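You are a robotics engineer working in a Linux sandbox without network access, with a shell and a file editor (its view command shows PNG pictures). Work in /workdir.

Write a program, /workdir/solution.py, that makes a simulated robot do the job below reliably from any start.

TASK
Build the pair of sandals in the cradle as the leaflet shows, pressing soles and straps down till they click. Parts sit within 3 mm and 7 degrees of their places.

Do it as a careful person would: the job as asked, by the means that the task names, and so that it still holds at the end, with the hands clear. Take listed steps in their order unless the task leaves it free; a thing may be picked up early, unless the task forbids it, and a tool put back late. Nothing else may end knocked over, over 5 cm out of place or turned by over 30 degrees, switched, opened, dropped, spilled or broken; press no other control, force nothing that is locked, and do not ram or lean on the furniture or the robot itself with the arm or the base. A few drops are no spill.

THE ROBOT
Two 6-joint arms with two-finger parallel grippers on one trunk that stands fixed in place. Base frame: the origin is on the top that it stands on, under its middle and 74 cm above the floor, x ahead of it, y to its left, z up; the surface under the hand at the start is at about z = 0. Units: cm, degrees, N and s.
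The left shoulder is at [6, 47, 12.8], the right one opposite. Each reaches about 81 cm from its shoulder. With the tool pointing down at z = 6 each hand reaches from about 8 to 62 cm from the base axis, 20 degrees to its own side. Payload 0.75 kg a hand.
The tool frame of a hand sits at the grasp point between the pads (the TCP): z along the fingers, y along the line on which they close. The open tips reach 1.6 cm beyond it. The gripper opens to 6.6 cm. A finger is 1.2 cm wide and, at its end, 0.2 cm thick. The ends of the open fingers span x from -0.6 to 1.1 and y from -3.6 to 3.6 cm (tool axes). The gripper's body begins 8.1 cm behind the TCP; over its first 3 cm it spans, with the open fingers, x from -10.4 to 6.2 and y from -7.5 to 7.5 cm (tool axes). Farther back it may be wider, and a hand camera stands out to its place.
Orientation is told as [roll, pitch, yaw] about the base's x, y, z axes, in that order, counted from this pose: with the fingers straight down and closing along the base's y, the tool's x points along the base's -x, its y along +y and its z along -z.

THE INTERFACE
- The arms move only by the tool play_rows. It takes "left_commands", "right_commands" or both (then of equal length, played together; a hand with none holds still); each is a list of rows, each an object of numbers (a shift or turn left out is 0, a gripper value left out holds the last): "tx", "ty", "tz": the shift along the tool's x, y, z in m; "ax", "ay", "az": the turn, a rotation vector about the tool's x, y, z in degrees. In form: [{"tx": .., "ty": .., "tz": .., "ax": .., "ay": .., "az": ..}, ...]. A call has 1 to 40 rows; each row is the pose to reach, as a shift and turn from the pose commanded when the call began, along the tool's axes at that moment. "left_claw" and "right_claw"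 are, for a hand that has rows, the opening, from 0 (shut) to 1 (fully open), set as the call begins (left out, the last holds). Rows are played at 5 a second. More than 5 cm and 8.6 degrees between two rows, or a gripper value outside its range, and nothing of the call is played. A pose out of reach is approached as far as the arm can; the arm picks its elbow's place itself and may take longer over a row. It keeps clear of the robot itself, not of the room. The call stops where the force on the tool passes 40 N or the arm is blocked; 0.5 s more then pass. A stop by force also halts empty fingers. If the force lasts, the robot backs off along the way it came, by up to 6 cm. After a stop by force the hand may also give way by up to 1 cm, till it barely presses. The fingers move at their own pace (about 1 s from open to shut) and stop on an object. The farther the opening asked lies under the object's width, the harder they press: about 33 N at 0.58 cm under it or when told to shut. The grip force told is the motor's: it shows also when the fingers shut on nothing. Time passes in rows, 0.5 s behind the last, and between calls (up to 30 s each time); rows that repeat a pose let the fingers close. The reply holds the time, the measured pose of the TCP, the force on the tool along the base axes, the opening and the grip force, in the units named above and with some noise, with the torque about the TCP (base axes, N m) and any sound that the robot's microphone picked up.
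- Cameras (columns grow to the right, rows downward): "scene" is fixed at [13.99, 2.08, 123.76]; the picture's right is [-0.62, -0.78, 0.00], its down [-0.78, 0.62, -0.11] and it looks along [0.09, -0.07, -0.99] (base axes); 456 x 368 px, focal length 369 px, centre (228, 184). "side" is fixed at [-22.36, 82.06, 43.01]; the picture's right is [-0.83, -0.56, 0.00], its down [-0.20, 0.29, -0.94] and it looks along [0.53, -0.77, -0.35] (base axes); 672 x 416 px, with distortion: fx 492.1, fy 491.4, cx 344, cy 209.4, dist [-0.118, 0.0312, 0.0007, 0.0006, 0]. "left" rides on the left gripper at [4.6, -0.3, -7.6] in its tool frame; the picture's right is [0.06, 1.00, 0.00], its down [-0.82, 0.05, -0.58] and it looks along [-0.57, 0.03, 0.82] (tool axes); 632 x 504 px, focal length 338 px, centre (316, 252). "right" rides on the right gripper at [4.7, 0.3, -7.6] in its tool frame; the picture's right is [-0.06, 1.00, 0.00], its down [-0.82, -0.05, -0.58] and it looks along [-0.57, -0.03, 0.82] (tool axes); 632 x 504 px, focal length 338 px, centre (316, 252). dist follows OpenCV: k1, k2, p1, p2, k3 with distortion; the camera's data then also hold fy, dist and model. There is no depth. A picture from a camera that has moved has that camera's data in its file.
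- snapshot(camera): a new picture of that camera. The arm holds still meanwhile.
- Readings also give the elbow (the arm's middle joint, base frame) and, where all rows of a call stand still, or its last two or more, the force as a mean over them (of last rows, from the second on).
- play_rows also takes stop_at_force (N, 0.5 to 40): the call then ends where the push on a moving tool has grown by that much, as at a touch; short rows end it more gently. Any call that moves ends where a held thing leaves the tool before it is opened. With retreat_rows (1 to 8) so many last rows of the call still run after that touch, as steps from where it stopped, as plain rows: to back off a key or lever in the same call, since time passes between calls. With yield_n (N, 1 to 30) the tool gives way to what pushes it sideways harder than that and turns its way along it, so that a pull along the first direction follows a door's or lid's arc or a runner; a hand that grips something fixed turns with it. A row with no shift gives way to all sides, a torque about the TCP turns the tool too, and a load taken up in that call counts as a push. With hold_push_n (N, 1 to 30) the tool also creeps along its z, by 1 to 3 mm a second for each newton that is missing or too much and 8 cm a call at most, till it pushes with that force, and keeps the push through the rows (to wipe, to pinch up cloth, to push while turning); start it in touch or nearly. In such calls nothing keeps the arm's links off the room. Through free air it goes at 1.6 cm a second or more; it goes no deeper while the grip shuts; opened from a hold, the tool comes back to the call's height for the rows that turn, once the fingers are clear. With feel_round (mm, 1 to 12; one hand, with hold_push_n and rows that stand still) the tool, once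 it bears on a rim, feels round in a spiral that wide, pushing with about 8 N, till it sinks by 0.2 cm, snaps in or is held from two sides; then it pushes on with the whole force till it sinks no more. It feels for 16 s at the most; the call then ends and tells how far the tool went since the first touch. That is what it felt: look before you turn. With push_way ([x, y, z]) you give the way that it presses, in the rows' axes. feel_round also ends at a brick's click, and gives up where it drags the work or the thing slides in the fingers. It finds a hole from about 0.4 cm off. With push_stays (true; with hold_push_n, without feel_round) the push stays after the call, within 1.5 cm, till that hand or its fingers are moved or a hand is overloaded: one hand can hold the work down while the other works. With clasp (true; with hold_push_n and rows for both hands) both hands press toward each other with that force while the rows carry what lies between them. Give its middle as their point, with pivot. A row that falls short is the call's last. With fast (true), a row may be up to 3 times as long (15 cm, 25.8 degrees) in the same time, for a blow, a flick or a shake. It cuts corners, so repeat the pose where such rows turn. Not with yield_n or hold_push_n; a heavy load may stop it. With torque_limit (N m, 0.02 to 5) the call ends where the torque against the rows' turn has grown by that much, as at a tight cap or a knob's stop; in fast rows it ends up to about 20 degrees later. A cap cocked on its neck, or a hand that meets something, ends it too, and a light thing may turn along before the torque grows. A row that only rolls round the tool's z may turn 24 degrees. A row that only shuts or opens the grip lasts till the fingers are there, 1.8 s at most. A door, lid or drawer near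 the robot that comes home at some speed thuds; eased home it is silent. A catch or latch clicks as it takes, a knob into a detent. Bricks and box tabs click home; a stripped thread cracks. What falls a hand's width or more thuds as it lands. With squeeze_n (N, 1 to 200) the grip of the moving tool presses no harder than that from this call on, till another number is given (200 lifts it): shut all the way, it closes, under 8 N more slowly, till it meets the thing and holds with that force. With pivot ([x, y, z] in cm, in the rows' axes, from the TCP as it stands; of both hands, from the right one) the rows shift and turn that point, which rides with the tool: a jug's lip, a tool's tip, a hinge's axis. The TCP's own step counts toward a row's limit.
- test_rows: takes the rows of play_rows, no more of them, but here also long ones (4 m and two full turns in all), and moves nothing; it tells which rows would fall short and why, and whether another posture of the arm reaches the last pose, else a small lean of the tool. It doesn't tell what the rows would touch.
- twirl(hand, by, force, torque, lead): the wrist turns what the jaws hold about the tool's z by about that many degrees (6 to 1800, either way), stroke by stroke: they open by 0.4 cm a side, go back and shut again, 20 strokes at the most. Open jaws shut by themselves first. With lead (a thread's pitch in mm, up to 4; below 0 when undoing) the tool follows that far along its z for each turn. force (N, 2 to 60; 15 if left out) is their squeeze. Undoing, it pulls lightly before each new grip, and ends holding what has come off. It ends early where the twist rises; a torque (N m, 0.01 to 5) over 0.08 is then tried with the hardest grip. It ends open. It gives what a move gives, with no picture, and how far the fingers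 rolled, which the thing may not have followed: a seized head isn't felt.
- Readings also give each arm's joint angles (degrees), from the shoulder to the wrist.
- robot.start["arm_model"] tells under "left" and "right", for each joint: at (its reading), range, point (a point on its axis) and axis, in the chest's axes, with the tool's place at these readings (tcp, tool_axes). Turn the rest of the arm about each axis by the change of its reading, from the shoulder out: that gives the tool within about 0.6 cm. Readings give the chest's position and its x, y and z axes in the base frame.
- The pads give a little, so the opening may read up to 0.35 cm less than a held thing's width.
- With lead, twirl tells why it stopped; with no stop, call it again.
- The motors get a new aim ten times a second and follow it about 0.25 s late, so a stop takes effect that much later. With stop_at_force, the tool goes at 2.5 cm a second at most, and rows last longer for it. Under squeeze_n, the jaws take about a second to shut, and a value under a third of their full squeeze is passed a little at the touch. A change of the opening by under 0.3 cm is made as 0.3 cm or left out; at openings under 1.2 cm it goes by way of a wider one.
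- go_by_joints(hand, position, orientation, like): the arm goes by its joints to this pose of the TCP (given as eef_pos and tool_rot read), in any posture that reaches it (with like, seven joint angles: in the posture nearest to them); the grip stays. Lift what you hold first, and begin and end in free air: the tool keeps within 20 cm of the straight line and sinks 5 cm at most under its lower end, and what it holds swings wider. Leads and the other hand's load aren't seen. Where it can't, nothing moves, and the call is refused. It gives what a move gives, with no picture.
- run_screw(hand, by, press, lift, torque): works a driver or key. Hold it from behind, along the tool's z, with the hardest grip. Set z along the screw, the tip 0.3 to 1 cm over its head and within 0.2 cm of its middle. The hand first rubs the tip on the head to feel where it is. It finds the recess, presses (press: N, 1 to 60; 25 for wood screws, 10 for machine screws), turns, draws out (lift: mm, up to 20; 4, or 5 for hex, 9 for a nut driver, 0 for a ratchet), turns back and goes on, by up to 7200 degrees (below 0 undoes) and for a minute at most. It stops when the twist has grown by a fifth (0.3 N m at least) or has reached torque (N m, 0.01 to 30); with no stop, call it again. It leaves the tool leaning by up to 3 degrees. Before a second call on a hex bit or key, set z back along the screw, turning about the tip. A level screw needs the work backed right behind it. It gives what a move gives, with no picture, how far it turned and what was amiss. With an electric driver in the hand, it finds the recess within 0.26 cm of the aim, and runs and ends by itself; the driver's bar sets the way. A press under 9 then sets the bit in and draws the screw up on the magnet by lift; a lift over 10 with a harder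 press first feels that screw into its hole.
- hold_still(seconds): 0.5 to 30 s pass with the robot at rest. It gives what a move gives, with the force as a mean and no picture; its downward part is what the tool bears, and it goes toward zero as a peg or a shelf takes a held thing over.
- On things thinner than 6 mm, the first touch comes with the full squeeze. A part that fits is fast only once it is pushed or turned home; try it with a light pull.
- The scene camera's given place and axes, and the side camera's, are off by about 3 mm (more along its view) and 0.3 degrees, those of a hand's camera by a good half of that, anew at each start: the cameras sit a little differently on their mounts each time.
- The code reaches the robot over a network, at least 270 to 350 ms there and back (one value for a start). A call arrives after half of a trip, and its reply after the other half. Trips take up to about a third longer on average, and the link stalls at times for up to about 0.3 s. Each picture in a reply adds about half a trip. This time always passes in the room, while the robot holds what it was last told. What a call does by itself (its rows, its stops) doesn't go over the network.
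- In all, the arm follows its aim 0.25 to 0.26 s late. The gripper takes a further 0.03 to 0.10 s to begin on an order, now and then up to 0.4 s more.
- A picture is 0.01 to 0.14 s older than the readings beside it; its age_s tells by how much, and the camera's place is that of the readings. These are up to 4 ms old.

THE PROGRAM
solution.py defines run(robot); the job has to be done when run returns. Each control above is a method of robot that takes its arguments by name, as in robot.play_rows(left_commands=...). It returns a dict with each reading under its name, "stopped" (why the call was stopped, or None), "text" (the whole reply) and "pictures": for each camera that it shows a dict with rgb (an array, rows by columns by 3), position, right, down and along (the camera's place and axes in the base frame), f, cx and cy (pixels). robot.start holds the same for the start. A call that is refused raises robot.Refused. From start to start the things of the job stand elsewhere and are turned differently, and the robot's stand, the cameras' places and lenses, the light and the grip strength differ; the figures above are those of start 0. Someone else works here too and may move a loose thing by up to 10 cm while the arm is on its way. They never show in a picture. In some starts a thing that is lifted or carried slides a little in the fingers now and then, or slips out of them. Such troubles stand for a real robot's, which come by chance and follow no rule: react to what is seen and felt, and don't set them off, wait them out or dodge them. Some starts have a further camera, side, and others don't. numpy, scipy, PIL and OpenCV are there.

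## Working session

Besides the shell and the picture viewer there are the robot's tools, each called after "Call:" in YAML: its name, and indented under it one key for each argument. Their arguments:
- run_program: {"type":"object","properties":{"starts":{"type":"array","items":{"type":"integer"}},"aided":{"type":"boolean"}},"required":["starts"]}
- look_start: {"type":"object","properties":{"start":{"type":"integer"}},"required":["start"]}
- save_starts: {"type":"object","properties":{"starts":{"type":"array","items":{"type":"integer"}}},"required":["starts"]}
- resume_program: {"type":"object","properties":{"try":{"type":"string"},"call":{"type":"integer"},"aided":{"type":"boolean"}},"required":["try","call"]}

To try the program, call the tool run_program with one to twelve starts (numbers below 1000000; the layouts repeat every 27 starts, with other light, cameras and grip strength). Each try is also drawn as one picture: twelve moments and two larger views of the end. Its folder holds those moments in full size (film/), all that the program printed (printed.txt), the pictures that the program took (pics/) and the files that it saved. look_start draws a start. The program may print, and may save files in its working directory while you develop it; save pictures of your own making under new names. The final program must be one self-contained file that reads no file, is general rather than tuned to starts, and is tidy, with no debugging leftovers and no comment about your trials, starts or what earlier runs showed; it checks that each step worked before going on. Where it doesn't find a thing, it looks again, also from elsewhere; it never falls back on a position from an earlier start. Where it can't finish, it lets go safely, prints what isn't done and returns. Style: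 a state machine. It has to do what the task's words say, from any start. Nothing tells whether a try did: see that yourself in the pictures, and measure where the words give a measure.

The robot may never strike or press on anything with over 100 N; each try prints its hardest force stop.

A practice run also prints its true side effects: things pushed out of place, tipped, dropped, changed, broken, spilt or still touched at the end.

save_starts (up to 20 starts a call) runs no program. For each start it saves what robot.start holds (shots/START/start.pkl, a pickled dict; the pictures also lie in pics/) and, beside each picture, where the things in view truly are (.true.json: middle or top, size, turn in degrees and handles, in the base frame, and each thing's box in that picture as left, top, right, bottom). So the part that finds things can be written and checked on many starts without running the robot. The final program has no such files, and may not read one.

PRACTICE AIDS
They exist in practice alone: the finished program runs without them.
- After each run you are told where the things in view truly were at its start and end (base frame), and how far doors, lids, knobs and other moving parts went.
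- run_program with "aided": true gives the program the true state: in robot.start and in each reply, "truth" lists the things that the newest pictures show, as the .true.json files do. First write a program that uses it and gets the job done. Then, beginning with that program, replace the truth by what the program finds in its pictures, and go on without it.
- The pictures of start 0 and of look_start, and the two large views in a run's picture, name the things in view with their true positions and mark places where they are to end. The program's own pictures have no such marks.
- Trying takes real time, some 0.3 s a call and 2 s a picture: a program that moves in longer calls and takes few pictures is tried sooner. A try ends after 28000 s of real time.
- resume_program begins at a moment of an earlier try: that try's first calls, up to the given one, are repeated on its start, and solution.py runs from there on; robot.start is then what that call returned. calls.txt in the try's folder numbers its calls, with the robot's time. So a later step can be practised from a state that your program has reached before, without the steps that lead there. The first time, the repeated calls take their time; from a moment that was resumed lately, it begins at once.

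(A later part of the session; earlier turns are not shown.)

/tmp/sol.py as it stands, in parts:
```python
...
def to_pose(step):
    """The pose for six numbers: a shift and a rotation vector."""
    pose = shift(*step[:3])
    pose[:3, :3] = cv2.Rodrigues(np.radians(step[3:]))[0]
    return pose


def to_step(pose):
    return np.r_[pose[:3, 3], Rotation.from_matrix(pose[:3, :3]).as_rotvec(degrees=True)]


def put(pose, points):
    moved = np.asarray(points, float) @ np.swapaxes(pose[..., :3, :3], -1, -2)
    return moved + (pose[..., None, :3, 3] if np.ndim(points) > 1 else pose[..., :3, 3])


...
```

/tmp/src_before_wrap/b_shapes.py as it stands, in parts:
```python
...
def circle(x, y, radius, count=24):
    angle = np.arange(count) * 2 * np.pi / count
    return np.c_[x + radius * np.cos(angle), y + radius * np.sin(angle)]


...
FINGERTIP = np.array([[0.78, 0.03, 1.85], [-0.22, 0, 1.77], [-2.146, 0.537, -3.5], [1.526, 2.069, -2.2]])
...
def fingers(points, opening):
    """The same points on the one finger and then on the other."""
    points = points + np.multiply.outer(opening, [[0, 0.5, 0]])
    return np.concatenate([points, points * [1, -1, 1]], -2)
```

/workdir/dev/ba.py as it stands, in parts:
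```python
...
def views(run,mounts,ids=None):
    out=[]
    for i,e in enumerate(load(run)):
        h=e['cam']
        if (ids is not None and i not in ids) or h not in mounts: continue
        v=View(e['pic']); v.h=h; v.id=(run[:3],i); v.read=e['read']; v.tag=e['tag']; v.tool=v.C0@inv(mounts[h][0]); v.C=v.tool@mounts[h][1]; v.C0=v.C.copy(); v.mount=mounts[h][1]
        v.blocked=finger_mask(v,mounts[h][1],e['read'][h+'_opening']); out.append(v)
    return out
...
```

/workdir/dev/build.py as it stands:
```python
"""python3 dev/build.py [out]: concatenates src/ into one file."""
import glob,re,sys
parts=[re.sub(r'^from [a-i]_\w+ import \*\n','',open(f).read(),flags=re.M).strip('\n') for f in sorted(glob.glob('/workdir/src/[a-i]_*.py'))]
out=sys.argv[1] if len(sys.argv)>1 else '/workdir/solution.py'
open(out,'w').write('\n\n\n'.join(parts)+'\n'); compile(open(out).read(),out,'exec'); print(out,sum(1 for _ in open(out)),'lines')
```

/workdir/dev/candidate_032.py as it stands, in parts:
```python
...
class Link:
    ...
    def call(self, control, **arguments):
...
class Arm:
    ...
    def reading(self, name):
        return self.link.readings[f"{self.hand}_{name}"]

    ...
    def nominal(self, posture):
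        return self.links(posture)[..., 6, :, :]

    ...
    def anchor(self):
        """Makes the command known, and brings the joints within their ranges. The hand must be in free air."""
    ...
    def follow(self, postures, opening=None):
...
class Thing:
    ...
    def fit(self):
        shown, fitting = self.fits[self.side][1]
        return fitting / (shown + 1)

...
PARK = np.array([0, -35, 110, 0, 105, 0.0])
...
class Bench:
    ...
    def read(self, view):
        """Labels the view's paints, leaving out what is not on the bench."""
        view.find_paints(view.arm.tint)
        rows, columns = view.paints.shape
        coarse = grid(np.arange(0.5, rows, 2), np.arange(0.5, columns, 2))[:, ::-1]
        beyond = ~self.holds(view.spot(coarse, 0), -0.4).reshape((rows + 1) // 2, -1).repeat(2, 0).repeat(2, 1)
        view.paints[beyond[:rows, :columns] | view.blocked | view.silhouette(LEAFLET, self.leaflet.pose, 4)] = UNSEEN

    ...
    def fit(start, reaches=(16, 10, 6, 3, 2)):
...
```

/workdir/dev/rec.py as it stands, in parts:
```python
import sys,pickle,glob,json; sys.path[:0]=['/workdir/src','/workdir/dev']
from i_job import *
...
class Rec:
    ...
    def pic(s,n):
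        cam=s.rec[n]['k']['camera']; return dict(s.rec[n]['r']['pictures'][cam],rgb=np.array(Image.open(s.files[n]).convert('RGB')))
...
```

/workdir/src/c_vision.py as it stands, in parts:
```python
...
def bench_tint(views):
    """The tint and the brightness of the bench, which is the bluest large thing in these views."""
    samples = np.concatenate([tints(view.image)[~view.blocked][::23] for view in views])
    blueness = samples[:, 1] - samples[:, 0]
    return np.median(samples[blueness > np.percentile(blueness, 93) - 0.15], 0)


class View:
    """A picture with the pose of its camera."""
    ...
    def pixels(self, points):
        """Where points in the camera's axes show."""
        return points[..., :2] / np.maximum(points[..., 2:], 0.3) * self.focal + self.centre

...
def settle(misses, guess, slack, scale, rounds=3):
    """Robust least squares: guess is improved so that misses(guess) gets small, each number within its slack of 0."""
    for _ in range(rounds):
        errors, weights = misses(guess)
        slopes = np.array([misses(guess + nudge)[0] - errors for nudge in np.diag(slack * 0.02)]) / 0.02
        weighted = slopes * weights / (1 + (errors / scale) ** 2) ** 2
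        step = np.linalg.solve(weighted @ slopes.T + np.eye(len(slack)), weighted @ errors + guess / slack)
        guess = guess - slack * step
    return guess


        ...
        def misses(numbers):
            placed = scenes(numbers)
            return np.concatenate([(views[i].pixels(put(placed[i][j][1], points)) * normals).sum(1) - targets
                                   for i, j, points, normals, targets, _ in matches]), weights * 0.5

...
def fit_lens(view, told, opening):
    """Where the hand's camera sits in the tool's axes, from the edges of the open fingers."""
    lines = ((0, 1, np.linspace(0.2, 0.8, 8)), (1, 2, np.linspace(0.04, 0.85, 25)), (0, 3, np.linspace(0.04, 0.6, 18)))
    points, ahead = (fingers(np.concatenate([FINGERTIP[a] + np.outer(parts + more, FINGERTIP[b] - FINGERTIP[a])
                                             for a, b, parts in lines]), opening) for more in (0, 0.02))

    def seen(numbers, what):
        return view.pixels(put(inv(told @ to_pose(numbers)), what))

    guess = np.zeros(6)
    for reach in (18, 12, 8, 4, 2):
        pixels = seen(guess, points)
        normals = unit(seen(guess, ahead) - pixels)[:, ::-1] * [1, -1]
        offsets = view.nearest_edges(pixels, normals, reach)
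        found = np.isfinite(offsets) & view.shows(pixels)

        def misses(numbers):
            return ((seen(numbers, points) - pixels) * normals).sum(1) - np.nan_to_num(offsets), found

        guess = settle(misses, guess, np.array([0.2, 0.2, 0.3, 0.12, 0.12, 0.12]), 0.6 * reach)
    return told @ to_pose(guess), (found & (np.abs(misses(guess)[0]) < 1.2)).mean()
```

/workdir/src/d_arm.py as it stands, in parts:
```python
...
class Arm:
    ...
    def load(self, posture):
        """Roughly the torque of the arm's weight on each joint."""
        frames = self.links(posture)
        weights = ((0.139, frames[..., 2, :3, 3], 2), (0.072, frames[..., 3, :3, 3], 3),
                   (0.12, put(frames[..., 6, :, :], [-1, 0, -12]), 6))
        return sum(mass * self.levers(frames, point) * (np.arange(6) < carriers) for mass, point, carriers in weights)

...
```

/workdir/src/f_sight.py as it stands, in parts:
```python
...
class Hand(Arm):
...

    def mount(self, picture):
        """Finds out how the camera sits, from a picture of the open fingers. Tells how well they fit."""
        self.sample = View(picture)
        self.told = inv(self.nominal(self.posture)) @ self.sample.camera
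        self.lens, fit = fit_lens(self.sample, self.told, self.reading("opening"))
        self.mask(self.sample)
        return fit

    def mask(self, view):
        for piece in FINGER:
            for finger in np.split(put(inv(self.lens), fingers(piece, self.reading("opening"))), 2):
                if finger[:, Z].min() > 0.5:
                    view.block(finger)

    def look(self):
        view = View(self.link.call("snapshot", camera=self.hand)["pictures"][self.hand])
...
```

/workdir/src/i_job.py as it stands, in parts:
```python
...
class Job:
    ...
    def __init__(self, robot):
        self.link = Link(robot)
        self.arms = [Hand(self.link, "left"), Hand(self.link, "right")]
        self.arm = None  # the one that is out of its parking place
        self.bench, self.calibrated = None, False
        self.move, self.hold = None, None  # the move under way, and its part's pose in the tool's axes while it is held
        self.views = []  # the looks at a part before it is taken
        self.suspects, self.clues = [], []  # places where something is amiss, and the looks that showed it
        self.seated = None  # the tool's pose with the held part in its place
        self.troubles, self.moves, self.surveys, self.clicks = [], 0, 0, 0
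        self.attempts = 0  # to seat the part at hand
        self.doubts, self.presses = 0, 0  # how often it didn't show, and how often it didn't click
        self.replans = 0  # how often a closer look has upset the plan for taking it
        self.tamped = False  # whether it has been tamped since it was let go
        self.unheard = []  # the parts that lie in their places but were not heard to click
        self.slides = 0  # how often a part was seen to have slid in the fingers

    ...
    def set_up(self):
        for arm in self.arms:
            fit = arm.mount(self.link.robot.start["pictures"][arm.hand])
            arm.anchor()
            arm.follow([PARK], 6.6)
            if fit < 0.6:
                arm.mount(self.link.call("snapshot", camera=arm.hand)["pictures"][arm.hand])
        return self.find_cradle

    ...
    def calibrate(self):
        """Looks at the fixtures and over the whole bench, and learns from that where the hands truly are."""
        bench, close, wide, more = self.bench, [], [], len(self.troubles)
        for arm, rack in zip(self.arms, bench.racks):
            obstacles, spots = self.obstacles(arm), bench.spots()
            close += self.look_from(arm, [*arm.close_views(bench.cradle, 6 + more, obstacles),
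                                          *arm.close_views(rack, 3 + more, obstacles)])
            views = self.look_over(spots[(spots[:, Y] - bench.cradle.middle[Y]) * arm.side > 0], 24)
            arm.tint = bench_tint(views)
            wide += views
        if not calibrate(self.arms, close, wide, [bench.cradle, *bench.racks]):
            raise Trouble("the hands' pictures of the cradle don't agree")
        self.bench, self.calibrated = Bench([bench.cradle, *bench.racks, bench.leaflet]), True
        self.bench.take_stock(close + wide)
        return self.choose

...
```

```bash
cd /workdir && cat > dev/lens.py <<'EOF'
import sys; sys.path[:0]=['/workdir/dev']
from rec import *
R=Rec(sys.argv[1])
for h in('left','right'):
    L=[l for l in R.looks.values() if l['hand']==h]; told=L[0]['told']
    print(h,'used',to_step(inv(told)@L[0]['lens']))
    j=json.load(open(R.dir+f'/pics/000_{h}.json')); j['rgb']=np.array(Image.open(R.dir+f'/pics/000_{h}.png').convert('RGB'))
    v=View(j); lens,fit=fit_lens(v,told,6.6); print('  start',to_step(inv(told)@lens),round(fit,2))
    rows=[]
    for l in L:
        if l['opening']>6.5 and l['state']=='calibrate':
            w=View(R.pic(l['n'])); le,f=fit_lens(w,told,l['opening']); rows.append(np.r_[to_step(inv(told)@le),f])
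    rows=np.array(rows); print('  z',rows[:,2],'\n  fit',rows[:,6],'\n  median',np.median(rows,0))
    if h=='left':
        ims=[]
        for view,le in((v,lens),(v,told@to_pose(np.median(rows,0)[:6]))):
            im=cv2.resize((view.image[100:260,190:440,::-1]*2.2).clip(0,255).astype('u1'),None,fx=2.6,fy=2.6,interpolation=cv2.INTER_CUBIC)
            for q in view.pixels(put(inv(le),fingers(FINGERTIP,6.6))): cv2.circle(im,tuple(np.rint((q-[190,100]+.5)*2.6-.5).astype(int).tolist()),2,(0,255,0),-1)
            ims.append(im)
        cv2.imwrite('/tmp/lens.png',np.hstack(ims))
EOF
python3 dev/lens.py 034; grep -n "FINGERTIP =" -B2 -A10 src/b_shapes.py
```

```text
left used [-0.05  0.13 -0.2   0.   -0.07  0.31]
  start [-0.05  0.13 -0.2   0.   -0.07  0.31] 0.68
  z [ 0.32  0.33  0.33  0.33  0.32  0.32  0.32  0.33  0.33  0.33  0.33  0.33  0.32  0.33 -0.03  0.33  0.34  0.34  0.34  0.34] 
  fit [0.97 1.   0.98 0.99 0.98 1.   1.   0.94 0.96 1.   1.   0.98 0.99 1.   0.75 0.99 1.   1.   1.   1.  ] 
  median [-0.22 -0.05  0.33 -0.02  0.04 -0.05  1.  ]
right used [-0.01 -0.01  0.24  0.04 -0.11  0.08]
  start [-0.01 -0.01  0.24  0.04 -0.11  0.08] 1.0
  z [0.24 0.24 0.24 0.24 0.24 0.24 0.23 0.24 0.24 0.24 0.24 0.24 0.25 0.24 0.24 0.24 0.24 0.24 0.24 0.24 0.24] 
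  fit [1.   1.   0.93 1.   0.98 0.95 0.97 0.98 1.   0.99 1.   0.96 0.99 1.   0.99 0.97 1.   0.96 0.99 1.   1.  ] 
  median [-0.01 -0.01  0.24  0.03 -0.11  0.07  0.99]
258-
259-# The hand as convex pieces, in tool axes. A finger's y counts from its pad.
260:FINGERTIP = np.array([[0.78, 0.03, 1.85], [-0.22, 0, 1.77], [-2.146, 0.537, -3.5], [1.526, 2.069, -2.2]])
261-FINGER = [np.r_[FINGERTIP, [[-2.5, 0.62, -4.5], [-2.5, 2.6, -4.5], [2.3, 0.5, -2.9], [1.75, 2.5, -3.0]]],
262-          np.r_[[(x, y, z) for x, z in circle(1.85, -3.75, 1.05, 10) for y in (0.5, 2.65)],
263-                grid([-2.4, 2.1], [0.6, 2.7], [-4.4, -5.6])]]
264-BODY = [grid([-2.4, 2.4], [-6, 6], [-7.8, -5.6]), grid([-2.4, 3.2], [-7.5, 7.5], [-10.6, -7.8]),
265-        grid([3, 6.3], [-1.6, 1.6], [-10, -6.8]), grid([-2.8, 2.8], [-3, 3], [-22.5, -10.6]),
266-        np.array([(x, y, z) for x, z in ((-9.2, -8.2), (-10.5, -11.5), (-6.6, -13.3), (-2, -12.5), (-5, -10))
267-                  for y in (-2.4, 2.4)])]
268-PAD, TIP = np.array([0.28, 0, 1.3]), np.array([0.28, 0, 1.8])
269-
270-
```

View /workdir/runs/034_start125/pics/000_left.png

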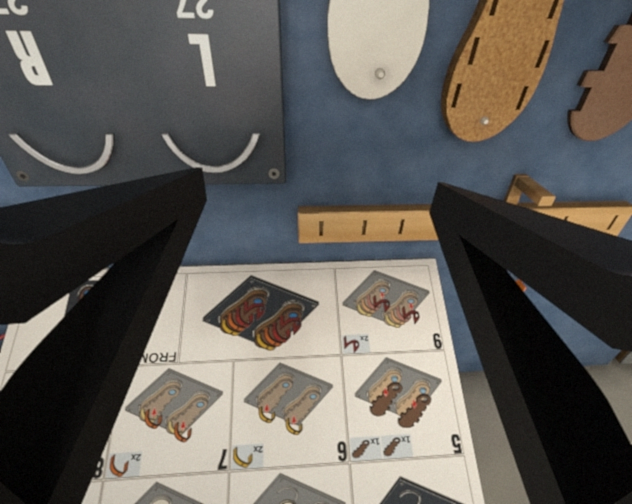

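```bash
cd /workdir && python3 - <<'EOF'
def sub(p,a,b):
    s=open(p).read(); assert s.count(a)==1,(a,s.count(a)); open(p,'w').write(s.replace(a,b))
sub('src/c_vision.py','''    """Where the hand's camera sits in the tool's axes, from the edges of the open fingers."""''',
 '''    """The step from where the hand's camera is told to sit to where the edges of the open fingers put it."""''')
sub('src/c_vision.py','''    return told @ to_pose(guess), (found & (np.abs(misses(guess)[0]) < 1.2)).mean()''','''    return guess''')
sub('src/f_sight.py','''    def mount(self, picture):
        """Finds out how the camera sits, from a picture of the open fingers. Tells how well they fit."""
        self.sample = View(picture)
        self.told = inv(self.nominal(self.posture)) @ self.sample.camera
        self.lens, fit = fit_lens(self.sample, self.told, self.reading("opening"))
        self.mask(self.sample)
        return fit
''','''    def mount(self, picture):
        """Finds out roughly how the camera sits, from its first picture."""
        view = View(picture)
        self.told = inv(self.nominal(self.posture)) @ view.camera
        self.find_lens([view])

    def find_lens(self, views):
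        """Finds out how the camera sits, from views of the open fingers. What lies behind them can mislead a few."""
        for view in views:
            view.blocked[:] = False
        steps = [fit_lens(view, self.told, self.reading("opening")) for view in views]
        self.lens, self.sample = self.told @ to_pose(np.median(steps, 0)), views[0]
        for view in views:
            self.mask(view)
''')
sub('src/i_job.py','''            fit = arm.mount(self.link.robot.start["pictures"][arm.hand])
            arm.anchor()
            arm.follow([PARK], 6.6)
            if fit < 0.6:
                arm.mount(self.link.call("snapshot", camera=arm.hand)["pictures"][arm.hand])
''','''            if arm.lens is None:
                arm.mount(self.link.robot.start["pictures"][arm.hand])
            arm.anchor()
            arm.follow([PARK], 6.6)
''')
sub('src/i_job.py','''            arm.tint = bench_tint(views)
            wide += views
''','''            wide += views
            arm.find_lens([view for view in close + wide if view.arm is arm])
            arm.tint = bench_tint(views)
''')
EOF
python3 dev/build.py /tmp/cand.py && diff dev/candidate_032.py /tmp/cand.py; awk 'length>120' /tmp/cand.py | wc -l
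cat > dev/lens2.py <<'EOF'
"""start-picture fit against the median of the calibration views, for all recorded starts"""
import sys; sys.path[:0]=['/workdir/dev']
from rec import *
from multiprocessing import Pool
import time
told={}
for d in sorted(glob.glob('/workdir/runs/030_*')+glob.glob('/workdir/runs/034_*')):
    L=pickle.load(open(d+'/rec.pkl','rb'))['looks']
    for h in('left','right'): told.setdefault(h,[]).append(next(l['told'] for l in L if l['hand']==h))
for h in told: print(h,'told spread',np.ptp([to_step(inv(told[h][0])@t) for t in told[h]],axis=0))
def one(d):
    out=[]
    for h in('left','right'):
        fs=sorted(glob.glob(d+f'/pics/*_{h}.png'),key=lambda f:int(f.split('/')[-1].split('_')[0]))[:17]
        st=[]; t=time.time()
        for f in fs:
            j=json.load(open(f[:-3]+'json')); j['rgb']=np.array(Image.open(f).convert('RGB')); st.append(fit_lens(View(j),told[h][0],6.6))
        st=np.array(st); m=np.median(st[1:],0); bad=(np.abs(st[1:]-m)[:,:3].max(1)>0.06).sum()
        out.append(f'{h[0]} start-median {np.abs(st[0]-m)[:3].max():.2f} outliers {bad}/{len(st)-1}')
    return d.split('/')[-1]+' '+' | '.join(out)
with Pool(4) as p: print('\n'.join(p.map(one,sorted(glob.glob('/workdir/runs/03[123]_*')))))
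EOF
python3 dev/lens2.py
```

```text
/tmp/cand.py 2393 lines
593c593
<     """Where the hand's camera sits in the tool's axes, from the edges of the open fingers."""
---
>     """The step from where the hand's camera is told to sit to where the edges of the open fingers put it."""
612c612
<     return told @ to_pose(guess), (found & (np.abs(misses(guess)[0]) < 1.2)).mean()
---
>     return guess
1248,1253c1248,1260
<         """Finds out how the camera sits, from a picture of the open fingers. Tells how well they fit."""
<         self.sample = View(picture)
<         self.told = inv(self.nominal(self.posture)) @ self.sample.camera
<         self.lens, fit = fit_lens(self.sample, self.told, self.reading("opening"))
<         self.mask(self.sample)
<         return fit
---
>         """Finds out roughly how the camera sits, from its first picture."""
>         view = View(picture)
>         self.told = inv(self.nominal(self.posture)) @ view.camera
>         self.find_lens([view])
> 
>     def find_lens(self, views):
>         """Finds out how the camera sits, from views of the open fingers. What lies behind them can mislead a few."""
>         for view in views:
>             view.blocked[:] = False
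>         steps = [fit_lens(view, self.told, self.reading("opening")) for view in views]
>         self.lens, self.sample = self.told @ to_pose(np.median(steps, 0)), views[0]
>         for view in views:
>             self.mask(view)
2032c2039,2040
<             fit = arm.mount(self.link.robot.start["pictures"][arm.hand])
---
>             if arm.lens is None:
>                 arm.mount(self.link.robot.start["pictures"][arm.hand])
2035,2036d2042
<             if fit < 0.6:
<                 arm.mount(self.link.call("snapshot", camera=arm.hand)["pictures"][arm.hand])
2058d2063
<             arm.tint = bench_tint(views)
2059a2065,2066
>             arm.find_lens([view for view in close + wide if view.arm is arm])
>             arm.tint = bench_tint(views)
0
left told spread [0.22 0.14 0.13 0.12 0.2  0.15]
right told spread [0.14 0.17 0.08 0.29 0.3  0.13]
031_start100 l start-median 0.00 outliers 0/16 | r start-median 0.00 outliers 0/16
031_start101 l start-median 0.00 outliers 1/16 | r start-median 0.00 outliers 0/16
031_start102 l start-median 0.00 outliers 0/16 | r start-median 0.00 outliers 0/16
031_start103 l start-median 0.00 outliers 0/16 | r start-median 0.00 outliers 0/16
031_start104 l start-median 0.00 outliers 0/16 | r start-median 0.00 outliers 0/16
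031_start105 l start-median 0.00 outliers 0/16 | r start-median 0.00 outliers 0/16
031_start106 l start-median 0.00 outliers 0/16 | r start-median 0.00 outliers 0/16
031_start107 l start-median 0.00 outliers 1/16 | r start-median 0.00 outliers 0/16
031_start108 l start-median 0.00 outliers 0/16 | r start-median 0.01 outliers 1/16
031_start109 l start-median 0.00 outliers 0/16 | r start-median 0.00 outliers 0/16
031_start110 l start-median 0.00 outliers 0/16 | r start-median 0.01 outliers 0/16
031_start111 l start-median 0.00 outliers 0/16 | r start-median 0.00 outliers 0/16
032_start112 l start-median 0.00 outliers 2/16 | r start-median 0.00 outliers 0/16
032_start113 l start-median 0.00 outliers 0/16 | r start-median 0.00 outliers 1/16
032_start114 l start-median 0.00 outliers 1/16 | r start-median 0.00 outliers 0/16
032_start115 l start-median 0.00 outliers 0/16 | r start-median 0.00 outliers 0/16
032_start116 l start-median 0.00 outliers 4/16 | r start-median 0.01 outliers 0/16
032_start117 l start-median 0.00 outliers 0/16 | r start-median 0.00 outliers 0/16
032_start118 l start-median 0.01 outliers 0/16 | r start-median 0.00 outliers 0/16
032_start119 l start-median 0.00 outliers 0/16 | r start-median 0.00 outliers 0/16
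032_start120 l start-median 0.00 outliers 0/16 | r start-median 0.00 outliers 1/16
032_start121 l start-median 0.00 outliers 1/16 | r start-median 0.00 outliers 1/16
032_start122 l start-median 0.00 outliers 0/16 | r start-median 0.00 outliers 1/16
032_start123 l start-median 0.00 outliers 0/16 | r start-median 0.00 outliers 0/16
033_start124 l start-median 0.00 outliers 0/16 | r start-median 0.00 outliers 0/16
033_start125 l start-median 0.56 outliers 1/16 | r start-median 0.00 outliers 0/16
033_start126 l start-median 0.00 outliers 0/16 | r start-median 0.00 outliers 0/16
033_start127 l start-median 0.00 outliers 0/16 | r start-median 0.00 outliers 0/16
033_start128 l start-median 0.00 outliers 0/16 | r start-median 0.00 outliers 0/16
033_start129 l start-median 0.00 outliers 0/16 | r start-median 0.00 outliers 0/16
033_start130 l start-median 0.00 outliers 0/16 | r start-median 0.00 outliers 0/16
033_start131 l start-median 0.00 outliers 0/16 | r start-median 0.00 outliers 0/16
033_start132 l start-median 0.01 outliers 0/16 | r start-median 0.00 outliers 0/16
033_start133 l start-median 0.00 outliers 0/16 | r start-median 0.00 outliers 1/16
033_start134 l start-median 0.00 outliers 0/16 | r start-median 0.01 outliers 0/16
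033_start135 l start-median 0.00 outliers 0/16 | r start-median 0.01 outliers 0/16
```

```bash
cd /workdir && python3 dev/build.py && python3 -c "import solution" && cp solution.py dev/candidate_035.py && md5sum solution.py && (python3 -m pyflakes solution.py 2>/dev/null | head) ; grep -n -i -E "open\(|truth|pickle|import " solution.py
```

```text
/workdir/solution.py 2393 lines
f1b28a77b8f404f3080d6f3d0a0df179  solution.py
5:import itertools
6:from dataclasses import dataclass, replace
7:from functools import cache, cached_property
9:import cv2
10:import numpy as np
11:from numpy.linalg import inv, norm
12:from scipy.interpolate import CubicSpline
13:from scipy.spatial import ConvexHull
14:from scipy.spatial.transform import Rotation
```

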